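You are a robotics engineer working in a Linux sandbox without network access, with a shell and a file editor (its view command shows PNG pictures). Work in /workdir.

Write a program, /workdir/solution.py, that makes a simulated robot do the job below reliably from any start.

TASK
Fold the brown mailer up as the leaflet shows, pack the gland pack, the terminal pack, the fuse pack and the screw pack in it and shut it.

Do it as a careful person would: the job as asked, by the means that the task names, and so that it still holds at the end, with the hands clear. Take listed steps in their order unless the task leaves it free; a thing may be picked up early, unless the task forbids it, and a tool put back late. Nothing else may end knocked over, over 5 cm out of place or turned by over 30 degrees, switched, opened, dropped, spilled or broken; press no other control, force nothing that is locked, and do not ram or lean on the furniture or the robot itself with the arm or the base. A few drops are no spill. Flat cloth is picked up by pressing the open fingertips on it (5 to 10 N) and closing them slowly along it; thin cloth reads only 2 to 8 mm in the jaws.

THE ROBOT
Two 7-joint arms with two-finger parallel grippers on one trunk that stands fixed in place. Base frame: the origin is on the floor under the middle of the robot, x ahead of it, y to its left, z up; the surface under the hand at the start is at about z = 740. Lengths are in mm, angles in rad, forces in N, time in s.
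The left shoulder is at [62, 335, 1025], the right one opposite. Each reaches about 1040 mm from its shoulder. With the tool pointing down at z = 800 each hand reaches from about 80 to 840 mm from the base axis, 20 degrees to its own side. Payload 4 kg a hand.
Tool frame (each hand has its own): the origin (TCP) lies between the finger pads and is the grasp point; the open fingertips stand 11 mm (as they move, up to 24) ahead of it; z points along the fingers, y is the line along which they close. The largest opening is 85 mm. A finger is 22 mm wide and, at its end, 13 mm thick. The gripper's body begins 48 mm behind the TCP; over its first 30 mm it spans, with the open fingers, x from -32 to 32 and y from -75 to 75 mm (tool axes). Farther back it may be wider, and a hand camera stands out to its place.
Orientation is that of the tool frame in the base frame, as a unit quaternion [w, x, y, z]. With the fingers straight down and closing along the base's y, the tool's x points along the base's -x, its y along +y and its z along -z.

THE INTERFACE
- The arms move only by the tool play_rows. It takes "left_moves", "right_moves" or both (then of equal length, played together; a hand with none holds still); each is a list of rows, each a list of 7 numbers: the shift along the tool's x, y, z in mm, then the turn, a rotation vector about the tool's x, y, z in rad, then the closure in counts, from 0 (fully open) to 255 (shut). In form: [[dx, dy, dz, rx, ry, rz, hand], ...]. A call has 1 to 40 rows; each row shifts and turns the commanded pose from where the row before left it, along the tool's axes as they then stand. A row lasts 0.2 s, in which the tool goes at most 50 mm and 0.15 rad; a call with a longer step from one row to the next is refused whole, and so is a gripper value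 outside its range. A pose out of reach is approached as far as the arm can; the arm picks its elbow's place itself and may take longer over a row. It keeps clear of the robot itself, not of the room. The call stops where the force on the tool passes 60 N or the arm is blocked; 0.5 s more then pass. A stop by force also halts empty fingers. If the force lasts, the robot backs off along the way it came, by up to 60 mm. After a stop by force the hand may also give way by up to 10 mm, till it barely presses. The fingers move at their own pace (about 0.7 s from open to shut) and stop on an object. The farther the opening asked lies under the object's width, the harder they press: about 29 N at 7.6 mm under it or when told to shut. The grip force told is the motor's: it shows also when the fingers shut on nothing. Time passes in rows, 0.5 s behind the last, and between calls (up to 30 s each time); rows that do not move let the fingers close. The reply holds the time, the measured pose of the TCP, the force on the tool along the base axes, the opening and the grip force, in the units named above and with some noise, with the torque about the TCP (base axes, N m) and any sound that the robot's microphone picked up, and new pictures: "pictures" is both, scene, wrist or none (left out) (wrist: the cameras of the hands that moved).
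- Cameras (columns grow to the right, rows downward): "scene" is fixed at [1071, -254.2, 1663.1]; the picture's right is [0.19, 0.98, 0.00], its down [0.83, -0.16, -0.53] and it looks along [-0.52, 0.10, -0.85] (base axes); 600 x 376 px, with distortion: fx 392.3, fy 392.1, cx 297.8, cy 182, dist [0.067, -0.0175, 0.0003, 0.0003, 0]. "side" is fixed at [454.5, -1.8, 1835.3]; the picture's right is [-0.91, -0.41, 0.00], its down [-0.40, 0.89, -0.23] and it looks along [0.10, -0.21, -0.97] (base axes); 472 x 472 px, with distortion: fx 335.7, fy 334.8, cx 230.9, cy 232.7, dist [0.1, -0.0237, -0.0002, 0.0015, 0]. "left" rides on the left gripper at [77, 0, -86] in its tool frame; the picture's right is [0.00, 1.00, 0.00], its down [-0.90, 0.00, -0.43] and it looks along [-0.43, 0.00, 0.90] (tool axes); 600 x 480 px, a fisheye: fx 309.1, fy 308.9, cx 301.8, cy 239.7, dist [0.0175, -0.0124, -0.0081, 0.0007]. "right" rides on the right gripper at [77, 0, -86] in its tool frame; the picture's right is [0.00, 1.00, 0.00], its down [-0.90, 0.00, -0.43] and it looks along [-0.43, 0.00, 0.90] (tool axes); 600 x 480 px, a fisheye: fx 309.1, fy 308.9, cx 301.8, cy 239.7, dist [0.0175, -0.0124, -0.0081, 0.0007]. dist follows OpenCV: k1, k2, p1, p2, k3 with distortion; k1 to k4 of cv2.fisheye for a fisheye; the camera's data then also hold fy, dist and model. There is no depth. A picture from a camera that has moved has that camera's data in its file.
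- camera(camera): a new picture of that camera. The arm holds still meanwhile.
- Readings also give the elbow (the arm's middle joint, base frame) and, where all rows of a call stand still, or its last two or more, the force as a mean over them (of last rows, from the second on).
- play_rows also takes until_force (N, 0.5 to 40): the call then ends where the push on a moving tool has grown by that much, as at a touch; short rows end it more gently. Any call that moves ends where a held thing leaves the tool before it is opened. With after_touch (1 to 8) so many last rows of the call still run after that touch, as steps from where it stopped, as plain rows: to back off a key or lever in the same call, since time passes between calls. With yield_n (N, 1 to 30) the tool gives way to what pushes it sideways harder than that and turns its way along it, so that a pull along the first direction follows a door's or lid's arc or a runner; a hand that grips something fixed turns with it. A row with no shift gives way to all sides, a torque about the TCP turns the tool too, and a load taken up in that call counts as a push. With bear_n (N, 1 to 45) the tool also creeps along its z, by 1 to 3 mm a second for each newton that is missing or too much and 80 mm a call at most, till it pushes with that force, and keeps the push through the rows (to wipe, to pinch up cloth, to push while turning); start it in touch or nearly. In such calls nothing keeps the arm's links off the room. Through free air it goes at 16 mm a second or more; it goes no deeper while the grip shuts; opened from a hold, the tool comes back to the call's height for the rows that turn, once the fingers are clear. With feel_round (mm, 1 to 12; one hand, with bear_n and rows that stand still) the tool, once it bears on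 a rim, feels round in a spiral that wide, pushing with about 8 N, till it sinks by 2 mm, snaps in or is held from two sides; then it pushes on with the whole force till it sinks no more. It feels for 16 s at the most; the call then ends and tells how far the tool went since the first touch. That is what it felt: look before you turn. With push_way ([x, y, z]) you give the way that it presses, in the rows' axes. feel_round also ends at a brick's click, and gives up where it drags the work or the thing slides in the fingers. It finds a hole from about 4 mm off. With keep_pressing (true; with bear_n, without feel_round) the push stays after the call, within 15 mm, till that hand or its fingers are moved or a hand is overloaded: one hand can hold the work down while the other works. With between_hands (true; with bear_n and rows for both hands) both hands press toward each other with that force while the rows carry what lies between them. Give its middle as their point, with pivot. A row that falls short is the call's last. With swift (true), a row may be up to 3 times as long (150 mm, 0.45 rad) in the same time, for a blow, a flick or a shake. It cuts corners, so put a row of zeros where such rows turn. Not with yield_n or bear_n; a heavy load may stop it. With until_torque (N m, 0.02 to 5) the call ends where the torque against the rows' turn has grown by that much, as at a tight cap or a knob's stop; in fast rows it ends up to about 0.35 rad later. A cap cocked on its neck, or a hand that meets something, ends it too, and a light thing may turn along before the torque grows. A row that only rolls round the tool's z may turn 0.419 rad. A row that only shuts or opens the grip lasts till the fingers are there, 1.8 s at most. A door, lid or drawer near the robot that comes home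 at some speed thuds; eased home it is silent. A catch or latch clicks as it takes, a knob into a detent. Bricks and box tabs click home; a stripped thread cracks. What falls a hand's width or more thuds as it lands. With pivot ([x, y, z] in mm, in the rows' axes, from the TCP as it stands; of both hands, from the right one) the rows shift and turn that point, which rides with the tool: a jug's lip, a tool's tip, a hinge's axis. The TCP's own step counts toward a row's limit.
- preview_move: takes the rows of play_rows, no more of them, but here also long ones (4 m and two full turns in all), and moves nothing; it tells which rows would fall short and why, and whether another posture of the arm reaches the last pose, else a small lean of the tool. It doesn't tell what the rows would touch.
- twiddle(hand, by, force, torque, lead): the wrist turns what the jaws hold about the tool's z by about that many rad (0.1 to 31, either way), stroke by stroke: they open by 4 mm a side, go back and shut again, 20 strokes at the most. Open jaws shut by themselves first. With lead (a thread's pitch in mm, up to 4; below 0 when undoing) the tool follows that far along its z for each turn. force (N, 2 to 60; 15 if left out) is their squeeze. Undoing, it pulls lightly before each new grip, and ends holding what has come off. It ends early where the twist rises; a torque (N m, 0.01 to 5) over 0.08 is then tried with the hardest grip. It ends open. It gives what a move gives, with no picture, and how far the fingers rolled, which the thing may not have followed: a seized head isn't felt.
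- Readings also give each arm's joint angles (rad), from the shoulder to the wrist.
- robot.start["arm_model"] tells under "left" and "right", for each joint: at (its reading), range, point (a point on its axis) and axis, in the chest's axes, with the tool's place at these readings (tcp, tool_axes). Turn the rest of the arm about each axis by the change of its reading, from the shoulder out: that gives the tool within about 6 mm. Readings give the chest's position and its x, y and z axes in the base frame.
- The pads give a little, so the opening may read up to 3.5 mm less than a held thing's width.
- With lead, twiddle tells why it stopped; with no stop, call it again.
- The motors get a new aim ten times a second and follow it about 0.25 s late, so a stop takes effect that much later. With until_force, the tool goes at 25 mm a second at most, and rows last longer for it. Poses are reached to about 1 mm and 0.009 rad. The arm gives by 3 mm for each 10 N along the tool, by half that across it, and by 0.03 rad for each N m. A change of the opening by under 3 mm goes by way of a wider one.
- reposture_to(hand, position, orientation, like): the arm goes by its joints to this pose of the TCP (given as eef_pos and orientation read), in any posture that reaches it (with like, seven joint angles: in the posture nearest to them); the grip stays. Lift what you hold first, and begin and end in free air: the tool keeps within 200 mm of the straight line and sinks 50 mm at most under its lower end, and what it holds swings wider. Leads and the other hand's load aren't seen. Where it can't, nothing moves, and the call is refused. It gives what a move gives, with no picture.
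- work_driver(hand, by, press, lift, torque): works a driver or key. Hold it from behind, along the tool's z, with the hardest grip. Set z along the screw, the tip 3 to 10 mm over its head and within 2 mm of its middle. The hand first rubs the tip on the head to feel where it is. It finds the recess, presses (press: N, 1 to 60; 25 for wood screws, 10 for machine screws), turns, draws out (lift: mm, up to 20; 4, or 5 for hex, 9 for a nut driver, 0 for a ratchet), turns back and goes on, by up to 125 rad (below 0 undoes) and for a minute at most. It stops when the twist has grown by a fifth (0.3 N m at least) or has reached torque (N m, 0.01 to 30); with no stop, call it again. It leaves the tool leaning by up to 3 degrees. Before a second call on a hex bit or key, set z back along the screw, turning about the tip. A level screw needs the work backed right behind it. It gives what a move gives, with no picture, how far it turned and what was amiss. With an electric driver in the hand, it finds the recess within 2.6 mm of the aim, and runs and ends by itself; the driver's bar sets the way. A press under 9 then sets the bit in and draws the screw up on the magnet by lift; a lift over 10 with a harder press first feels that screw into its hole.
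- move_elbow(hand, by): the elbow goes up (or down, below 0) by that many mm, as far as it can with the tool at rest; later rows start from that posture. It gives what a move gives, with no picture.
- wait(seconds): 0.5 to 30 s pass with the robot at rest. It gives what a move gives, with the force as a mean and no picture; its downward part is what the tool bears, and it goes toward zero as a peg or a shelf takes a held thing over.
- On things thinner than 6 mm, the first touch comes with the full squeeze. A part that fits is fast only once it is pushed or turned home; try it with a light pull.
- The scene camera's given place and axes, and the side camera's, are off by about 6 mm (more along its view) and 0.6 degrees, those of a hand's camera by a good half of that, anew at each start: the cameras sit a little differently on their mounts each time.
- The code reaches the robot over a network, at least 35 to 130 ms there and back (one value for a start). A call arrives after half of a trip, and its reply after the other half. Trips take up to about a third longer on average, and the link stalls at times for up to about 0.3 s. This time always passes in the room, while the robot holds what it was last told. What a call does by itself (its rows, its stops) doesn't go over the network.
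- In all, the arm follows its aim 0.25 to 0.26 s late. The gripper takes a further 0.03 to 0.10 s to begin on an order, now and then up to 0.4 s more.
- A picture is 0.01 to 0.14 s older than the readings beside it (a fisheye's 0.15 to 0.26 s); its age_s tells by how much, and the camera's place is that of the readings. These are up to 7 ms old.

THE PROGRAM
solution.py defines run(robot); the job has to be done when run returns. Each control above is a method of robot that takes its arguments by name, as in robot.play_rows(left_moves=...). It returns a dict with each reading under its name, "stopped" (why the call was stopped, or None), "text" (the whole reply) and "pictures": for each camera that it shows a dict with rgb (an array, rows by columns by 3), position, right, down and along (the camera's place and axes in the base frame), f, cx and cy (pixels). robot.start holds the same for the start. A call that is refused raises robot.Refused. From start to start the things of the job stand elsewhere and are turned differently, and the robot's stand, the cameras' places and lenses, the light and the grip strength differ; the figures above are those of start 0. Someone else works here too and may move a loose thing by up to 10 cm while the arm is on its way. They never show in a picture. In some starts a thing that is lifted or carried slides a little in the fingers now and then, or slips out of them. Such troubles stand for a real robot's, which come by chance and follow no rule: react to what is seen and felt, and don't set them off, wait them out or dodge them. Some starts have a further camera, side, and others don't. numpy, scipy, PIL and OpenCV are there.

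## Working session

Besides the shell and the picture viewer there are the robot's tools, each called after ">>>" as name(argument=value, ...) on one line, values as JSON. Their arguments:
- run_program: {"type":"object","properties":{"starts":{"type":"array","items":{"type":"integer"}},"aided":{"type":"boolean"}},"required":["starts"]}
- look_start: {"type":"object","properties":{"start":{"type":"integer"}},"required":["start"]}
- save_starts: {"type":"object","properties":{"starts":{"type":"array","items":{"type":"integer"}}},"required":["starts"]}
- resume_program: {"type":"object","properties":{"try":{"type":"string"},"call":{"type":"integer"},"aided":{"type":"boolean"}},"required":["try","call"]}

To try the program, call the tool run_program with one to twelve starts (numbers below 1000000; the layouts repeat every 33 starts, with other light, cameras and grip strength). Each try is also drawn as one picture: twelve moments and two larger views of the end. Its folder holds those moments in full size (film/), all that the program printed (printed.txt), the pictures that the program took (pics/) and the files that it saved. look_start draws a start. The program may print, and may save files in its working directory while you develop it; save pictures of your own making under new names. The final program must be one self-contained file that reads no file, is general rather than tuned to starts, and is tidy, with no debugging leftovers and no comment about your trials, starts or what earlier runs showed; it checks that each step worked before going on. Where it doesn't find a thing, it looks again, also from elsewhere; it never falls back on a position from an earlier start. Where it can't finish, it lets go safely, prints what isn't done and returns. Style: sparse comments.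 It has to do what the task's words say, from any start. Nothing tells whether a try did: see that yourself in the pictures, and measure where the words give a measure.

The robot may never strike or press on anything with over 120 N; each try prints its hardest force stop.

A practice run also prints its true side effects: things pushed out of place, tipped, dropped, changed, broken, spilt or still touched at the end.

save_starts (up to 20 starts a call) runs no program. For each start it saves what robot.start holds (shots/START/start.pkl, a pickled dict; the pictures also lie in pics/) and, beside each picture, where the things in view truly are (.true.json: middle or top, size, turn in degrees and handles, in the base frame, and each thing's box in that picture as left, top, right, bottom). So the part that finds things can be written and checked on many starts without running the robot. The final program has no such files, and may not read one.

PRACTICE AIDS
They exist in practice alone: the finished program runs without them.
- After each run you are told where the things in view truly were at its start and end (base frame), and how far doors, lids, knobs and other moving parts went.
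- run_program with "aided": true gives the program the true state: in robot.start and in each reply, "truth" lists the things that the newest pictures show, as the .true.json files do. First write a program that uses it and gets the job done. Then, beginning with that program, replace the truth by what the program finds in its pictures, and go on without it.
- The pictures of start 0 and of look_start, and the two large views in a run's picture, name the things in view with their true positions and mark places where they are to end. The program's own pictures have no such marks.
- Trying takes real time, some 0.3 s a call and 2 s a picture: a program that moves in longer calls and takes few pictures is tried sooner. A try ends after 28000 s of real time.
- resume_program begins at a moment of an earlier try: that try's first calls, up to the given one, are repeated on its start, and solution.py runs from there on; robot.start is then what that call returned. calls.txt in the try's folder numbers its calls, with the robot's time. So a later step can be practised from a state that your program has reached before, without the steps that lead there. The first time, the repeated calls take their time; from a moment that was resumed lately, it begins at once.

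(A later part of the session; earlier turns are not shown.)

>>> run_program(starts=[13,8,5,9], aided=true)

```text
start 13: the program ran to its end; ended at 354 s after 177 calls; force stops 0; side effects: none; picture: runs/070_start13/film.png
truly, at the start (base frame, mm): brown mailer middle [675.0, 100.0, 741.0], turned 97.0 degrees; gland pack middle [732.0, 377.0, 751.0], turned -51.0 degrees; brown mailer inside top [671.0, 100.0, 743.0], turned 97.0 degrees; terminal pack middle [564.0, -339.0, 750.0], turned 5.0 degrees; fuse pack middle [528.0, 341.0, 749.0], turned -80.0 degrees; screw pack middle [600.0, -181.0, 749.0], turned -57.0 degrees; brown mailer right inner wall middle [650.0, 303.0, 741.0], turned to 0.0 degrees (shut 90.0, open 0.0); brown mailer right back ear middle [566.0, 216.0, 741.0], turned to 0.0 degrees (shut 90.0, open 0.0); brown mailer left lid wing middle [501.0, -38.0, 741.0], turned to 0.0 degrees (shut 90.0, open 0.0); brown mailer right wall top middle [654.0, 269.0, 741.0], turned to 0.0 degrees (shut 90.0, open 0.0); brown mailer right lid wing middle [471.0, 191.0, 741.0], turned to 0.0 degrees (shut 90.0, open 0.0); brown mailer left back ear middle [598.0, -39.0, 741.0], turned to 0.0 degrees (shut 90.0, open 0.0); brown mailer right outer wall middle [658.0, 234.0, 741.0], turned to 0.0 degrees (shut 90.0, open 0.0); brown mailer left inner wall middle [701.0, -102.0, 741.0], turned to 0.0 degrees (shut 90.0, open 0.0); brown mailer left wall top middle [697.0, -68.0, 741.0], turned to 0.0 degrees (shut 90.0, open 0.0); brown mailer left outer wall middle [692.0, -34.0, 741.0], turned to 0.0 degrees (shut 90.0, open 0.0)
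truly, at the end (base frame, mm): brown mailer middle [514.0, 1.0, 741.0], turned 89.0 degrees; gland pack middle [716.0, 414.0, 751.0], turned 0.0 degrees; brown mailer inside top [510.0, 1.0, 743.0], turned 89.0 degrees; terminal pack middle [610.0, -444.0, 750.0], turned 0.0 degrees; fuse pack middle [609.0, 445.0, 749.0], turned 0.0 degrees; screw pack middle [696.0, -364.0, 749.0], turned 0.0 degrees; brown mailer right lid wing middle [474.0, 117.0, 866.0], turned to 0.0 degrees (shut 90.0, open 0.0); brown mailer left lid wing middle [469.0, -114.0, 866.0], turned to 0.0 degrees (shut 90.0, open 0.0); brown mailer left front ear middle [588.0, -129.0, 769.0], turned to -11.5 degrees (shut 90.0, open 0.0); brown mailer right front ear middle [594.0, 127.0, 769.0], turned to -11.5 degrees (shut 90.0, open 0.0); brown mailer tuck flap middle [491.0, 1.0, 953.0], turned to 0.8 degrees (shut 90.0, open 0.0); brown mailer right inner wall middle [519.0, 205.0, 742.0], turned to -0.0 degrees (shut 90.0, open 0.0); brown mailer left inner wall middle [509.0, -203.0, 742.0], turned to 0.3 degrees (shut 90.0, open 0.0); brown mailer right wall top middle [518.0, 171.0, 742.0], turned to 0.1 degrees (shut 90.0, open 0.0); brown mailer left wall top middle [510.0, -169.0, 742.0], turned to -0.3 degrees (shut 90.0, open 0.0); brown mailer right outer wall middle [518.0, 136.0, 742.0], turned to 0.4 degrees (shut 90.0, open 0.0)
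truly, parts that move: brown mailer right inner wall turns from 90 (shut) to 0 (open) degrees: 0 at the start, 0 to 0 on the way, -0 at the end; brown mailer right back ear turns from 90 (shut) to 0 (open) degrees: 0 at the start, -61.7 to 0.1 on the way, -60.9 at the end; brown mailer left lid wing turns from 90 (shut) to 0 (open) degrees: 0 at the start, 0 to 0 on the way, 0 at the end; brown mailer right wall top turns from 90 (shut) to 0 (open) degrees: 0 at the start, 0 to 0.2 on the way, 0.1 at the end; brown mailer right lid wing turns from 90 (shut) to 0 (open) degrees: 0 at the start, 0 to 0.1 on the way, 0 at the end; brown mailer left back ear turns from 90 (shut) to 0 (open) degrees: 0 at the start, -61.7 to 0.1 on the way, -34.2 at the end; brown mailer right outer wall turns from 90 (shut) to 0 (open) degrees: 0 at the start, -0.1 to 0.4 on the way, 0.4 at the end; brown mailer left inner wall turns from 90 (shut) to 0 (open) degrees: 0 at the start, 0 to 0.5 on the way, 0.3 at the end
AGAIN back wall t251
AGAIN back wall t302
AGAIN back wall t354
TROUBLE in back the back wall didn't fold

start 8: the program ran to its end; ended at 504 s after 265 calls; force stops 2, the hardest at 71 N; side effects: none; picture: runs/070_start8/film.png
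truly, at the start (base frame, mm): brown mailer middle [496.0, 71.0, 741.0], turned -30.0 degrees; gland pack middle [365.0, 359.0, 751.0], turned 35.0 degrees; brown mailer inside top [498.0, 75.0, 743.0], turned -30.0 degrees; terminal pack middle [297.0, -158.0, 750.0], turned -53.0 degrees; fuse pack middle [286.0, 269.0, 749.0], turned -122.0 degrees; screw pack middle [324.0, -265.0, 749.0], turned 94.0 degrees; brown mailer left lid wing middle [490.0, 294.0, 741.0], turned to 0.0 degrees (shut 90.0, open 0.0); brown mailer front wall middle [448.0, -11.0, 741.0], turned to 0.0 degrees (shut 90.0, open 0.0); brown mailer tuck flap middle [635.0, 314.0, 741.0], turned to -0.0 degrees (shut 90.0, open 0.0); brown mailer right front ear middle [560.0, -74.0, 741.0], turned to -0.0 degrees (shut 90.0, open 0.0); brown mailer lid middle [590.0, 236.0, 741.0], turned to 0.0 degrees (shut 90.0, open 0.0); brown mailer left back ear middle [431.0, 217.0, 741.0], turned to 0.0 degrees (shut 90.0, open 0.0); brown mailer left front ear middle [337.0, 53.0, 741.0], turned to -0.0 degrees (shut 90.0, open 0.0); brown mailer right outer wall middle [613.0, 4.0, 741.0], turned to 0.0 degrees (shut 90.0, open 0.0); brown mailer back wall middle [543.0, 154.0, 741.0], turned to -0.0 degrees (shut 90.0, open 0.0); brown mailer right wall top middle [643.0, -13.0, 741.0], turned to 0.0 degrees (shut 90.0, open 0.0)
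truly, at the end (base frame, mm): brown mailer middle [513.0, 62.0, 741.0], turned 89.0 degrees; gland pack middle [365.0, 359.0, 751.0], turned 35.0 degrees; brown mailer inside top [509.0, 62.0, 743.0], turned 89.0 degrees; terminal pack middle [609.0, -445.0, 750.0], turned 1.0 degrees; fuse pack middle [609.0, 449.0, 749.0], turned 179.0 degrees; screw pack middle [500.0, -485.0, 749.0], turned 180.0 degrees; brown mailer right lid wing middle [448.0, 178.0, 868.0], turned to 0.0 degrees (shut 90.0, open 0.0); brown mailer left lid wing middle [451.0, -52.0, 868.0], turned to 15.0 degrees (shut 90.0, open 0.0); brown mailer left inner wall middle [511.0, -56.0, 814.0], turned to 53.7 degrees (shut 90.0, open 0.0); brown mailer left wall top middle [511.0, -82.0, 794.0], turned to 42.3 degrees (shut 90.0, open 0.0); brown mailer right front ear middle [552.0, 159.0, 774.0], turned to 94.0 degrees (shut 90.0, open 0.0); brown mailer tuck flap middle [449.0, 63.0, 957.0], turned to 0.8 degrees (shut 90.0, open 0.0); brown mailer right inner wall middle [516.0, 266.0, 744.0], turned to 0.6 degrees (shut 90.0, open 0.0); brown mailer left front ear middle [549.0, -37.0, 774.0], turned to 93.3 degrees (shut 90.0, open 0.0); brown mailer left outer wall middle [511.0, -62.0, 766.0], turned to 50.3 degrees (shut 90.0, open 0.0); brown mailer right wall top middle [516.0, 231.0, 742.0], turned to 0.8 degrees (shut 90.0, open 0.0)
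truly, parts that move: brown mailer left lid wing turns from 90 (shut) to 0 (open) degrees: 0 at the start, 0 to 17 on the way, 15 at the end; brown mailer front wall turns from 90 (shut) to 0 (open) degrees: 0 at the start, 0 to 147.8 on the way, 86.3 at the end; brown mailer tuck flap turns from 90 (shut) to 0 (open) degrees: -0 at the start, -0 to 4.9 on the way, 0.8 at the end; brown mailer right front ear turns from 90 (shut) to 0 (open) degrees: -0 at the start, -30.9 to 160.9 on the way, 94 at the end; brown mailer lid turns from 90 (shut) to 0 (open) degrees: 0 at the start, -0.1 to 17.6 on the way, 5 at the end; brown mailer left back ear turns from 90 (shut) to 0 (open) degrees: 0 at the start, -47.8 to 159.6 on the way, 94 at the end; brown mailer left front ear turns from 90 (shut) to 0 (open) degrees: -0 at the start, -30.9 to 158.7 on the way, 93.3 at the end; brown mailer right outer wall turns from 90 (shut) to 0 (open) degrees: 0 at the start, 0 to 7.1 on the way, 0.7 at the end
AGAIN stopped in row 10 (right hand): the force on the tool passed its limit at 65 N (the readings are from af t390
AGAIN side wall t401
AGAIN side wall t459
AGAIN stopped in row 9 (right hand): the force on the tool passed its limit at 71 N (the readings are from aft t494
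AGAIN side wall t504
TROUBLE in side1 the side wall didn't fold

start 5: the program ran to its end; ended at 816 s after 474 calls; force stops 1, the hardest at 67 N; side effects: none; picture: runs/070_start5/film.png
truly, at the start (base frame, mm): brown mailer middle [401.0, 80.0, 741.0], turned -132.0 degrees; gland pack middle [339.0, 385.0, 751.0], turned -131.0 degrees; brown mailer inside top [404.0, 78.0, 743.0], turned -132.0 degrees; terminal pack middle [413.0, -201.0, 750.0], turned -128.0 degrees; fuse pack middle [608.0, 317.0, 749.0], turned -156.0 degrees; screw pack middle [324.0, -257.0, 749.0], turned 115.0 degrees; brown mailer left inner wall middle [537.0, 233.0, 741.0], turned to 0.0 degrees (shut 90.0, open 0.0); brown mailer left wall top middle [514.0, 207.0, 741.0], turned to 0.0 degrees (shut 90.0, open 0.0); brown mailer left outer wall middle [491.0, 181.0, 741.0], turned to 0.0 degrees (shut 90.0, open 0.0); brown mailer left front ear middle [417.0, 239.0, 741.0], turned to -0.0 degrees (shut 90.0, open 0.0); brown mailer left back ear middle [557.0, 114.0, 741.0], turned to 0.0 degrees (shut 90.0, open 0.0); brown mailer front wall middle [330.0, 144.0, 741.0], turned to 0.0 degrees (shut 90.0, open 0.0); brown mailer right lid wing middle [467.0, -133.0, 741.0], turned to 0.0 degrees (shut 90.0, open 0.0); brown mailer right back ear middle [386.0, -78.0, 741.0], turned to 0.0 degrees (shut 90.0, open 0.0); brown mailer left lid wing middle [621.0, 40.0, 741.0], turned to 0.0 degrees (shut 90.0, open 0.0); brown mailer back wall middle [473.0, 17.0, 741.0], turned to -0.0 degrees (shut 90.0, open 0.0)
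truly, at the end (base frame, mm): brown mailer middle [609.0, 156.0, 742.0], turned 80.0 degrees; terminal pack middle [540.0, -111.0, 750.0], turned -82.0 degrees; fuse pack middle [647.0, 195.0, 752.0], turned 80.0 degrees; screw pack middle [581.0, 109.0, 752.0], turned -101.0 degrees; brown mailer left back ear middle [557.0, 63.0, 771.0], turned to 89.5 degrees (shut 90.0, open 0.0); brown mailer left inner wall middle [582.0, 3.0, 793.0], turned to 53.5 degrees (shut 90.0, open 0.0); brown mailer left wall top middle [580.0, -8.0, 762.0], turned to 45.1 degrees (shut 90.0, open 0.0); brown mailer right lid wing middle [600.0, 271.0, 860.0], turned to 31.7 degrees (shut 90.0, open 0.0); brown mailer left outer wall middle [585.0, 24.0, 750.0], turned to 15.7 degrees (shut 90.0, open 0.0); brown mailer left lid wing middle [568.0, 55.0, 857.0], turned to 53.7 degrees (shut 90.0, open 0.0); brown mailer tuck flap middle [618.0, 154.0, 926.0], turned to 58.0 degrees (shut 90.0, open 0.0); brown mailer left front ear middle [628.0, 52.0, 773.0], turned to 93.3 degrees (shut 90.0, open 0.0); brown mailer back wall middle [546.0, 167.0, 773.0], turned to 91.2 degrees (shut 90.0, open 0.0); brown mailer lid middle [569.0, 163.0, 863.0], turned to 19.7 degrees (shut 90.0, open 0.0); brown mailer right wall top middle [626.0, 254.0, 804.0], turned to 94.9 degrees (shut 90.0, open 0.0); brown mailer right outer wall middle [627.0, 258.0, 773.0], turned to 89.6 degrees (shut 90.0, open 0.0)
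truly, parts that move: brown mailer left inner wall turns from 90 (shut) to 0 (open) degrees: 0 at the start, -0.1 to 99.8 on the way, 53.5 at the end; brown mailer left wall top turns from 90 (shut) to 0 (open) degrees: 0 at the start, -0.4 to 84.7 on the way, 45.1 at the end; brown mailer left outer wall turns from 90 (shut) to 0 (open) degrees: 0 at the start, -0.2 to 90.5 on the way, 15.7 at the end; brown mailer left front ear turns from 90 (shut) to 0 (open) degrees: -0 at the start, -27.9 to 161 on the way, 93.3 at the end; brown mailer left back ear turns from 90 (shut) to 0 (open) degrees: 0 at the start, -45.6 to 157.6 on the way, 89.5 at the end; brown mailer front wall turns from 90 (shut) to 0 (open) degrees: 0 at the start, 0 to 147.1 on the way, 87.2 at the end; brown mailer right lid wing turns from 90 (shut) to 0 (open) degrees: 0 at the start, 0 to 93.7 on the way, 31.7 at the end; brown mailer right back ear turns from 90 (shut) to 0 (open) degrees: 0 at the start, -45.6 to 161.2 on the way, 89.6 at the end
AGAIN side wall t426
AGAIN stopped in row 10 (right hand): the force on the tool passed its limit at 67 N (the readings are from af t462
AGAIN side wall t528
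AGAIN the left hand fell short by 13 mm and 9 degrees t720
AGAIN wings t729
AGAIN wings t770
AGAIN wings t816
TROUBLE in wings the wings didn't fold

start 9: the program ran to its end; ended at 503 s after 274 calls; force stops 0; side effects: none; picture: runs/070_start9/film.png
truly, at the start (base frame, mm): brown mailer middle [628.0, -124.0, 741.0], turned 1.0 degrees; gland pack middle [591.0, 229.0, 751.0], turned -167.0 degrees; brown mailer inside top [628.0, -120.0, 743.0], turned 1.0 degrees; terminal pack middle [682.0, -316.0, 750.0], turned -59.0 degrees; fuse pack middle [401.0, 215.0, 749.0], turned -62.0 degrees; screw pack middle [423.0, -269.0, 749.0], turned 91.0 degrees; brown mailer left front ear middle [501.0, -220.0, 741.0], turned to -0.0 degrees (shut 90.0, open 0.0); brown mailer left wall top middle [458.0, -126.0, 741.0], turned to 0.0 degrees (shut 90.0, open 0.0); brown mailer left outer wall middle [493.0, -126.0, 741.0], turned to 0.0 degrees (shut 90.0, open 0.0); brown mailer left inner wall middle [424.0, -127.0, 741.0], turned to 0.0 degrees (shut 90.0, open 0.0); brown mailer front wall middle [629.0, -219.0, 741.0], turned to 0.0 degrees (shut 90.0, open 0.0); brown mailer tuck flap middle [624.0, 155.0, 741.0], turned to -0.0 degrees (shut 90.0, open 0.0); brown mailer left lid wing middle [510.0, 65.0, 741.0], turned to 0.0 degrees (shut 90.0, open 0.0); brown mailer left back ear middle [498.0, -32.0, 741.0], turned to 0.0 degrees (shut 90.0, open 0.0); brown mailer lid middle [625.0, 65.0, 741.0], turned to 0.0 degrees (shut 90.0, open 0.0); brown mailer back wall middle [627.0, -29.0, 741.0], turned to -0.0 degrees (shut 90.0, open 0.0)
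truly, at the end (base frame, mm): brown mailer middle [514.0, 51.0, 741.0], turned 88.0 degrees; gland pack middle [610.0, 445.0, 751.0], turned 180.0 degrees; brown mailer inside top [510.0, 51.0, 743.0], turned 88.0 degrees; terminal pack middle [609.0, -444.0, 750.0], turned 0.0 degrees; fuse pack middle [496.0, 484.0, 749.0], turned 0.0 degrees; screw pack middle [500.0, -485.0, 749.0], turned -180.0 degrees; brown mailer right lid wing middle [438.0, 170.0, 867.0], turned to 0.0 degrees (shut 90.0, open 0.0); brown mailer left lid wing middle [429.0, -61.0, 867.0], turned to 1.2 degrees (shut 90.0, open 0.0); brown mailer right front ear middle [555.0, 147.0, 773.0], turned to 93.8 degrees (shut 90.0, open 0.0); brown mailer left wall top middle [507.0, -112.0, 754.0], turned to 124.5 degrees (shut 90.0, open 0.0); brown mailer left front ear middle [547.0, -47.0, 773.0], turned to 97.0 degrees (shut 90.0, open 0.0); brown mailer right inner wall middle [522.0, 255.0, 743.0], turned to 0.4 degrees (shut 90.0, open 0.0); brown mailer right wall top middle [521.0, 221.0, 742.0], turned to 0.9 degrees (shut 90.0, open 0.0); brown mailer left inner wall middle [508.0, -79.0, 751.0], turned to 57.3 degrees (shut 90.0, open 0.0); brown mailer right back ear middle [477.0, 151.0, 776.0], turned to 93.2 degrees (shut 90.0, open 0.0); brown mailer tuck flap middle [424.0, 55.0, 956.0], turned to 0.7 degrees (shut 90.0, open 0.0)
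truly, parts that move: brown mailer left front ear turns from 90 (shut) to 0 (open) degrees: -0 at the start, -27.9 to 161.8 on the way, 97 at the end; brown mailer left wall top turns from 90 (shut) to 0 (open) degrees: 0 at the start, -0.4 to 156.5 on the way, 124.5 at the end; brown mailer left outer wall turns from 90 (shut) to 0 (open) degrees: 0 at the start, -0.4 to 73.9 on the way, 9.2 at the end; brown mailer left inner wall turns from 90 (shut) to 0 (open) degrees: 0 at the start, -9.4 to 72.1 on the way, 57.3 at the end; brown mailer front wall turns from 90 (shut) to 0 (open) degrees: 0 at the start, 0 to 147 on the way, 86.9 at the end; brown mailer tuck flap turns from 90 (shut) to 0 (open) degrees: -0 at the start, -0 to 4.8 on the way, 0.7 at the end; brown mailer left lid wing turns from 90 (shut) to 0 (open) degrees: 0 at the start, 0 to 3.8 on the way, 1.2 at the end; brown mailer left back ear turns from 90 (shut) to 0 (open) degrees: 0 at the start, -50.4 to 160.2 on the way, 96.4 at the end
AGAIN side wall t393
AGAIN side wall t450
AGAIN side wall t503
TROUBLE in side1 the side wall didn't fold
```

```bash
cd /workdir; sed -n '/-- back/,/AGAIN/p' runs/070_start13/log.txt | cut -c1-200; for s in 8 5 9; do echo "== $s"; sed -n '/-- back/,/AGAIN/p' runs/070_start$s/log.txt | grep -E '^(top|dwell|away|SEE|ear|pinch|nudge|tipped|under|54|94|45|90|down|closed|open|pressed|AGAIN)' | sed 's/lFE=9. //; s/rFE=9. //; s/lFE=-1. //; s/rFE=-1. //; s/ n[0-9]* res.*u([^)]*)//' | cut -c1-175; done
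```

```text
-- back
push t214 F=85 L=-1 lFE=-12 | 502,1,742 y92 t0 | (-40.2 312.7 -22.4) (1.4 2.6 0.2) | (201.3 -0.1 -6.8) (3.6 3.8 32.7)
15 t215 F=85 L=8 T=2 lFE=-12 | 503,2,742 y91 t0 | (-38.4 305.0 39.8) (1.4 4.0 0.3) | (201.1 -0.3 -6.8) (3.4 2.9 31.1)
45 t217 F=85 L=17 T=5 lFE=-12 | 503,2,742 y91 t0 | (-39.8 251.6 153.0) (1.6 2.9 2.5) | (201.1 -0.3 -6.8) (3.2 2.6 32.8)
top t224 B=145 F=85 L=5 lBE=-16 lFE=-12 rBE=-16 | 511,1,741 y90 t0 | (-40.5 30.1 28.0) (8.2 14.5 29.6) | (200.9 -1.3 -6.9) (2.6 1.9 30.7)
dwell t240 B=157 F=77 L=-2 lBE=-61 lFE=-12 rBE=-61 | 511,1,741 y90 t0 | (-40.9 25.6 20.3) (3.6 5.2 16.1) | (200.9 -1.4 -6.9) (2.3 2.4 31.0)
away t245 B=96 F=77 L=6 lBE=-32 lFE=-12 | 511,1,742 y90 t0 | (209.7 168.5 212.4) (0.6 0.6 -0.6) | (200.8 -1.4 -6.9) (2.0 2.9 30.9)
SEE look t251 (510.3 0.3 89.8) err (0.3 -0.7 -0.2) n944 res0.18 u(0.2 0.3 0.1) F=78 B=96 L=6 | true T=1 lFE=-12 rFE=-12
AGAIN back wall t251 T=1 lFE=-12 rFE=-12 | 510,1,742 y90 t0 | (216.8 -44.6 230.6) (-0.1 0.1 0.3) | (212.8 -56.4 227.8) (0.1 -0.2 0.2)
== 8
45 t221 F=86 L=18 T=5 | 506,1,742 y91 t0 | (-40.7 248.1 150.3) (0.9 2.2 1.1) | (199.3 1.6 -6.6) (-1.4 5.3 31.3)
top t228 B=144 F=86 L=5 lBE=-13 rBE=-13 | 512,0,741 y89 t0 | (-40.9 32.6 28.6) (6.5 10.9 25.1) | (199.7 -0.1 -6.7) (-0.7 1.7 30.0)
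dwell t243 B=153 F=85 L=2 lBE=-48 rBE=-48 | 512,0,741 y89 t0 | (-41.0 28.7 22.6) (3.1 4.2 15.0) | (199.7 -0.2 -6.7) (-0.9 2.1 30.5)
away t249 B=93 F=85 L=6 lBE=-24 | 512,0,742 y89 t0 | (210.6 170.4 217.6) (-0.3 -0.5 -0.1) | (199.6 -0.3 -6.7) (0.4 2.3 30.9)
SEE look t254 (511.5 -0.4 89.5) err (-0.5 -0.4 0.5) F=86 B=93 L=6 | true T=1 rBE=-24 rFE=-13
pinch t261 B=92 F=87 L=6 lBE=-24 | 511,-1,742 y90 t0 | (216.5 -48.4 227.9) (-0.3 -0.7 -0.6) | (41.9 -65.6 31.6) (0.2 0.4 12.4)
ear t279 B=86 F=87 L=5 rBE=157 | 511,-1,742 y90 t0 | (62.7 35.9 16.1) (0.3 -0.4 0.1) | (41.7 -65.4 31.3) (0.5 1.0 10.1)
ear t295 B=86 F=87 L=5 rBE=92 rFE=160 | 512,-1,742 y90 t0 | (62.0 -35.4 24.4) (0.2 0.5 0.1) | (41.9 -65.8 31.0) (0.4 0.2 9.7)
ears t297 B=86 F=88 rBE=92 | 512,-1,742 y90 t0 | (119.5 -22.0 91.2) (0.5 -0.8 -0.7) | (42.1 -65.9 31.0) (-0.8 -0.2 9.2)
SEE look t306 (509.9 -1.9 90.2) err (-0.1 -0.9 0.2) F=86 B=84 L=7 lBE=91 | true rBE=92 rFE=94
pinch t314 B=85 F=87 L=5 rBE=92 | 510,-2,742 y90 t0 | (42.1 -65.9 31.9) (0.3 2.6 10.5) | (215.1 -58.6 229.2) (0.1 0.2 0.8)
ear t332 B=86 F=87 L=5 lBE=159 rBE=92 | 510,-2,742 y90 t0 | (41.7 -66.2 31.6) (0.7 1.5 10.4) | (61.9 35.9 16.0) (0.2 -0.6 0.2)
ear t347 B=86 F=87 lBE=94 lFE=158 rBE=92 | 510,-2,742 y90 t0 | (41.7 -66.5 31.8) (0.7 1.7 10.5) | (64.6 -35.1 22.6) (0.1 0.5 0.1)
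ears t349 F=87 lBE=94 rBE=92 | 510,-2,742 y90 t0 | (41.7 -66.4 31.8) (0.4 1.5 10.1) | (119.4 -23.2 90.1) (-0.2 -0.1 -0.1)
SEE look t356 (510.0 -1.7 89.6) err (-0.0 0.3 0.6) F=87 B=85 L=7 lBE=91 rBE=91 | true lFE=93 rBE=92 rFE=94
pinch t364 B=86 F=87 L=5 rBE=92 | 511,-1,742 y89 t0 | (41.6 -66.3 31.1) (-0.0 0.9 8.3) | (215.3 -62.3 230.3) (-0.6 0.4 0.0)
nudge t370 B=92 F=87 L=5 lBE=94 rBE=92 | 511,-1,742 y89 t0 | (41.8 -66.5 31.0) (-0.7 -0.1 8.7) | (135.7 66.4 135.2) (0.2 0.1 0.1)
nudged t372 B=92 F=87 L=5 rBE=92 | 511,-1,742 y89 t0 | (42.2 -66.9 30.5) (-1.1 0.3 9.6) | (200.0 98.9 134.4) (-1.0 -0.6 -0.4)
tipped t376 B=91 F=87 L=5 rBE=92 rOW=6 rWT=1 | 511,2,758 y89 t8 | (47.9 -66.5 41.1) (0.2 0.3 1.2) | (243.0 -1.5 10.2) (-0.1 0.5 0.9)
under t378 B=91 F=87 lBE=94 lIW=4 lOW=9 lWT=4 rBE=92 rWT=1 | 510,-1,742 y89 t0 | (41.8 -66.2 30.9) (0.1 1.1 10.5) | (226.1 0.4 9.8) (0.4 0.7 -0.5)
54 t380 F=87 lBE=94 lIW=10 lOW=42 lWT=10 rBE=92 | 511,-1,742 y89 t0 | (41.9 -66.3 30.8) (0.6 0.5 9.3) | (194.2 0.8 85.9) (2.1 0.2 0.6)
94 t385 F=88 lBE=94 lIW=6 lLW=1 lOW=56 lWT=6 rBE=92 | 511,1,741 y89 t0 | (42.8 -66.7 29.8) (2.2 -0.5 8.4) | (135.8 1.5 99.2) (0.5 0.4 -0.5)
45 t386 F=88 lBE=94 lIW=11 lLW=2 lOW=58 lWT=12 rBE=92 | 512,5,741 y89 t0 | (46.5 -67.9 30.0) (5.9 0.2 8.4) | (114.0 -1.4 90.7) (11.1 0.4 6.9)
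90 t387 F=88 lBE=94 lIW=9 lOW=75 lWT=10 rBE=92 | 512,3,742 y89 t0 | (44.8 -67.6 29.7) (4.2 -0.4 9.8) | (93.1 -0.9 61.2) (1.2 0.8 1.8)
AGAIN stopped in row 10 (right hand): the force on the tool passed its limit at 65 N (the readings are from after the stop); the commanded pose is now the measured one t390 F=
== 5
45 t238 F=85 L=18 T=5 | 505,1,742 y91 t0 | (-40.2 250.2 153.5) (-0.4 2.7 1.2) | (200.5 0.5 -6.6) (1.5 2.2 29.5)
top t246 B=144 F=85 L=6 lBE=-13 rBE=-13 | 507,1,741 y90 t0 | (-42.7 34.4 29.6) (5.9 11.1 25.1) | (200.6 0.2 -6.7) (1.6 1.6 28.0)
dwell t262 B=152 F=85 L=3 lBE=-46 rBE=-46 | 508,1,741 y90 t0 | (-42.6 30.8 23.9) (2.2 3.7 14.8) | (200.6 0.2 -6.7) (2.2 1.9 28.4)
away t267 B=93 F=85 L=7 lBE=-23 | 507,1,742 y90 t0 | (209.9 171.3 215.4) (-0.5 -0.6 0.0) | (200.5 0.3 -6.8) (1.6 2.5 29.5)
SEE look t272 (507.6 0.7 90.2) err (0.6 -0.3 0.2) F=85 B=93 L=6 | true T=1 rFE=-12
pinch t279 B=91 F=88 L=7 lBE=-23 | 508,0,742 y91 t0 | (216.5 -52.1 231.2) (0.1 -0.1 0.3) | (42.0 -66.3 32.7) (2.0 0.0 12.6)
ear t297 B=86 F=88 L=6 rBE=161 | 508,0,742 y91 t0 | (59.8 36.9 15.0) (0.2 -0.4 0.1) | (41.9 -66.3 32.5) (1.8 0.5 13.0)
ear t312 B=86 F=88 L=6 rBE=95 rFE=161 | 508,0,742 y91 t0 | (61.9 -36.0 24.0) (0.1 0.5 0.1) | (41.6 -66.1 32.4) (1.4 0.4 12.8)
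ears t314 B=86 F=88 rBE=95 | 508,0,742 y91 t0 | (121.6 -22.0 90.7) (0.2 0.2 -1.4) | (41.6 -66.0 32.3) (3.6 1.8 10.8)
SEE look t322 (508.1 0.7 90.9) err (0.1 -0.3 -0.1) F=86 B=87 L=6 lBE=91 | true T=1 rFE=95
pinch t329 B=86 F=87 L=6 rBE=95 | 508,1,742 y90 t0 | (41.5 -66.1 31.9) (1.5 3.2 13.9) | (216.9 -55.9 227.3) (0.0 -0.8 -0.3)
ear t346 B=85 F=87 L=6 lBE=157 rBE=95 | 508,2,742 y90 t0 | (41.3 -66.3 31.6) (0.8 2.1 13.3) | (65.0 36.8 18.4) (0.2 -0.5 0.1)
ear t361 B=85 F=87 lBE=92 lFE=161 rBE=95 | 508,2,742 y90 t0 | (40.9 -66.1 31.2) (0.4 0.9 11.5) | (63.6 -36.3 25.3) (0.3 0.5 0.1)
ears t363 F=87 lBE=92 rBE=95 | 508,2,742 y90 t0 | (40.9 -66.1 31.2) (-0.4 -0.2 11.6) | (121.8 -24.3 92.6) (0.4 0.1 0.4)
SEE look t370 (508.2 2.5 90.1) err (0.2 -0.5 0.1) F=87 B=85 L=5 lBE=91 rBE=90 | true lFE=95 rBE=95 rFE=94
pinch t379 B=84 F=88 L=6 rBE=95 | 508,2,742 y89 t0 | (41.1 -65.6 32.1) (-0.8 0.0 12.1) | (216.7 -64.4 227.3) (0.4 -0.3 -0.6)
nudge t384 B=92 F=88 L=6 lBE=92 rBE=95 | 508,3,742 y89 t0 | (41.1 -65.4 32.0) (-1.3 -0.9 12.9) | (135.5 66.1 136.7) (0.2 -0.1 -0.3)
nudged t386 B=92 F=88 L=6 rBE=95 | 508,3,742 y89 t0 | (41.1 -65.4 32.0) (-0.1 -1.0 12.1) | (200.6 100.2 134.0) (0.3 -0.1 -0.3)
tipped t389 B=91 F=87 L=6 rBE=95 rOW=7 | 507,5,755 y90 t7 | (47.6 -64.9 39.3) (0.1 -0.1 0.7) | (246.2 -0.4 9.6) (0.4 0.2 -1.0)
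under t392 B=91 F=87 lBE=92 lIW=4 lOW=9 lWT=5 rBE=95 | 507,3,742 y90 t0 | (41.4 -64.7 31.9) (1.7 1.7 12.1) | (224.6 0.6 8.3) (1.3 -0.4 0.9)
54 t394 F=87 lBE=92 lIW=8 lOW=44 lWT=9 rBE=95 | 507,3,742 y90 t0 | (41.3 -64.8 31.8) (2.1 1.6 12.3) | (193.2 -0.6 87.5) (2.6 -0.1 0.7)
94 t399 F=88 lBE=92 lIW=5 lLW=22 lOW=90 lWT=6 rBE=95 | 508,5,742 y89 t0 | (42.6 -65.7 31.1) (2.8 -0.1 11.1) | (133.9 -0.3 100.6) (0.9 -0.6 0.1)
45 t400 F=88 lBE=95 lIW=13 lLW=22 lOW=90 lWT=33 rBE=95 | 508,5,741 y89 t0 | (42.6 -65.7 31.1) (1.3 -0.3 10.0) | (107.5 -1.0 89.6) (0.9 -0.4 3.2)
90 t402 F=88 lBE=95 lIW=56 lLW=22 lOW=90 lWT=34 rBE=95 | 508,5,741 y89 t0 | (42.6 -65.7 31.1) (3.3 -0.3 10.6) | (92.7 -1.1 65.1) (0.8 -1.4 4.4)
down t404 B=69 F=88 lBE=89 lIW=94 lOW=89 lWT=14 rBE=95 | 508,3,741 y90 t0 | (41.0 -65.5 31.1) (-0.3 -0.5 9.8) | (86.0 -2.6 20.3) (0.5 3.6 24.3)
closed 54.3 t406 B=70 F=87 lBE=89 lIW=93 lOW=89 lWT=16 rBE=95 | 507,1,741 y90 t0 | (39.5 -64.9 30.9) (-1.4 0.5 9.5) | (88.2 -2.7 21.0) (-10.0 -1.8 12.1)
open t411 B=71 F=87 lBE=89 lIW=95 lOW=89 lWT=17 rBE=95 | 507,0,741 y90 t0 | (38.7 -64.6 30.9) (-2.8 0.3 9.3) | (89.7 -2.8 20.1) (-8.9 0.7 19.2)
pressed t417 F=87 lBE=106 lIW=81 lLW=22 lOW=61 lWT=30 rBE=95 | 507,1,741 y90 t0 | (39.0 -64.9 30.5) (-1.5 -0.2 8.9) | (89.7 -0.9 70.0) (-6.3 3.1 36.6)
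SEE look t426 (507.5 2.0 89.6) err (-0.5 -1.0 -0.4) F=86 B=85 L=5 lBE=91 rBE=90 rOW=88 rWT=203 | true lBE=92 lFE=94 lIW=53 lLW=22 lOW=50 lWT=20 rFE=94
AGAIN side wall t426 lBE=92 lIW=53 lLW=22 lOW=50 lWT=20 | 508,3,741 y90 t0 | (216.4 -58.8 230.7) (-0.3 0.3 0.1) | (213.5 -62.6 228.7) (0.3 -0.1 0.0)
== 9
45 t201 F=85 L=17 T=5 | 506,-1,742 y91 t0 | (-39.3 248.8 151.2) (0.1 3.2 1.4) | (200.3 1.2 -6.8) (1.9 2.4 31.4)
top t209 B=144 F=85 L=4 lBE=-13 rBE=-13 | 513,-2,741 y90 t0 | (-41.7 32.9 28.2) (6.0 11.6 25.3) | (200.2 0.6 -6.9) (2.3 2.0 30.6)
dwell t224 B=154 F=84 lBE=-50 rBE=-50 | 513,-2,741 y90 t0 | (-41.8 29.1 22.1) (2.2 4.1 15.3) | (200.2 0.6 -6.9) (2.5 2.2 31.1)
away t230 B=93 F=84 L=5 lBE=-26 | 513,-2,742 y90 t0 | (209.6 170.0 214.7) (0.4 0.2 -0.4) | (200.1 0.5 -6.9) (2.5 2.9 31.8)
SEE look t235 (512.9 -2.2 89.4) err (0.9 -0.2 -0.6) F=85 B=93 L=5 | true T=1 rBE=-26 rFE=-12
pinch t242 B=92 F=87 L=4 lBE=-26 | 513,-2,742 y90 t0 | (217.3 -44.1 229.4) (-0.7 0.5 0.2) | (42.3 -65.8 31.6) (1.5 -0.0 9.7)
ear t260 B=86 F=87 L=4 rBE=160 | 513,-2,741 y90 t0 | (62.5 36.3 16.2) (0.2 -0.4 0.1) | (42.1 -65.9 31.3) (1.6 0.2 9.6)
ear t275 B=86 F=87 L=4 rBE=94 rFE=161 | 513,-2,742 y90 t0 | (61.8 -35.2 24.0) (0.1 0.5 0.1) | (41.8 -65.8 31.1) (1.5 0.4 9.8)
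ears t278 B=86 F=87 rBE=94 | 513,-2,742 y90 t0 | (121.6 -24.5 89.3) (0.1 0.0 0.6) | (41.8 -65.8 31.1) (1.3 -0.3 9.1)
SEE look t285 (513.7 -2.3 89.8) err (0.7 -0.3 -0.2) F=86 B=86 L=5 lBE=91 | true T=1 rBE=94 rFE=95
pinch t294 B=86 F=88 L=4 rBE=94 | 514,-2,742 y89 t0 | (42.2 -66.5 32.1) (0.8 -0.6 14.1) | (214.3 -57.5 230.8) (0.2 0.3 0.7)
ear t311 B=85 F=88 L=4 lBE=160 rBE=94 | 514,-2,742 y89 t0 | (42.1 -66.4 31.8) (0.9 -0.3 12.7) | (63.5 37.2 16.5) (0.2 -0.4 0.1)
ear t327 B=85 F=87 lBE=94 lFE=162 rBE=94 | 514,-2,742 y89 t0 | (41.6 -66.1 31.6) (0.9 0.0 12.5) | (62.3 -36.3 24.8) (0.3 0.5 0.3)
ears t330 F=87 lBE=94 rBE=94 | 514,-2,742 y89 t0 | (41.6 -66.1 31.5) (0.9 -0.3 12.0) | (119.9 -21.6 89.8) (-0.8 -0.5 0.9)
SEE look t337 (513.3 -3.3 89.2) err (0.3 -1.3 0.2) F=86 B=85 L=5 lBE=91 rBE=93 | true lFE=96 rBE=94 rFE=95
pinch t344 B=85 F=87 L=4 rBE=94 | 513,-1,742 y88 t0 | (41.7 -65.5 31.9) (-0.4 0.4 10.1) | (213.7 -64.0 229.6) (-0.1 -0.8 -0.1)
nudge t349 B=92 F=87 L=4 lBE=94 lLW=3 rBE=94 | 513,-1,742 y89 t0 | (41.6 -65.4 31.8) (-0.2 0.5 10.0) | (136.1 65.5 135.2) (-0.4 0.0 0.0)
nudged t351 B=92 F=87 L=4 lLW=1 rBE=94 | 513,-1,742 y89 t0 | (41.6 -65.5 31.8) (0.3 1.4 9.8) | (200.3 99.7 135.2) (0.2 0.4 0.2)
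tipped t354 B=92 F=87 L=4 rBE=94 rOW=6 rWT=1 | 512,0,757 y89 t8 | (46.9 -65.0 42.1) (-0.6 0.4 0.4) | (246.2 0.0 8.8) (0.1 0.2 0.8)
under t357 B=91 F=87 lBE=94 lIW=4 lOW=9 lWT=5 rBE=94 rWT=1 | 513,-1,742 y89 t0 | (42.7 -66.1 31.7) (0.5 2.0 13.6) | (224.0 -0.2 10.2) (0.5 0.3 0.9)
54 t359 F=87 lBE=94 lIW=9 lLW=1 lOW=42 lWT=10 rBE=94 | 514,-1,742 y89 t0 | (42.7 -66.1 31.7) (0.6 1.9 12.5) | (194.0 -1.0 86.6) (1.7 -0.1 0.5)
94 t363 F=87 lBE=94 lIW=6 lLW=1 lOW=56 lWT=6 rBE=94 | 514,3,742 y88 t0 | (43.3 -66.0 28.7) (1.1 0.7 8.9) | (134.2 -1.0 100.9) (0.6 -0.0 0.3)
45 t365 F=87 lBE=94 lIW=8 lLW=2 lOW=61 lWT=9 rBE=94 | 514,5,741 y88 t0 | (45.0 -66.6 28.7) (3.0 1.1 10.1) | (112.6 -0.9 87.8) (8.4 -0.1 4.5)
90 t366 F=88 lBE=94 lIW=9 lLW=2 lOW=60 lWT=11 rBE=94 | 515,10,741 y88 t0 | (49.8 -67.8 28.4) (9.7 -1.3 9.7) | (104.7 -1.2 69.2) (16.4 4.8 16.5)
down t370 F=88 lBE=74 lFE=73 lOW=15 lWT=85 rBE=93 | 520,29,742 y87 t0 | (58.7 -71.8 26.0) (17.8 -4.5 5.5) | (107.8 -2.8 10.9) (25.8 0.8 12.8)
closed 45.7 t372 F=86 lBE=68 lFE=67 lOW=15 lWT=82 rBE=93 | 517,29,742 y87 t0 | (58.1 -69.7 25.3) (17.9 -3.9 5.7) | (110.5 0.2 12.1) (17.8 1.3 4.6)
open t376 F=88 lBE=59 lFE=58 lIW=2 lOW=8 lWT=88 rBE=93 | 517,30,742 y87 t0 | (58.6 -70.0 25.4) (18.4 -3.4 5.8) | (116.3 0.7 6.4) (22.6 4.1 6.8)
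pressed t384 F=87 lBE=86 lIW=-3 lOW=12 lWT=111 rBE=93 | 514,23,742 y88 t0 | (51.4 -66.4 25.0) (11.1 -0.7 2.8) | (111.5 1.1 49.1) (13.1 -1.5 4.6)
SEE look t393 (513.1 47.5 89.1) err (1.1 -0.5 0.1) F=86 B=80 L=3 lBE=91 rBE=93 rOW=39 rWT=-45 | true L=3 lWT=47 rBE=93 rFE=94
AGAIN side wall t393 L=3 lWT=47 rBE=93 | 512,48,741 y89 t0 | (165.9 -59.7 229.4) (-0.0 0.2 0.3) | (266.0 -62.0 230.7) (0.2 -0.2 0.2)
```

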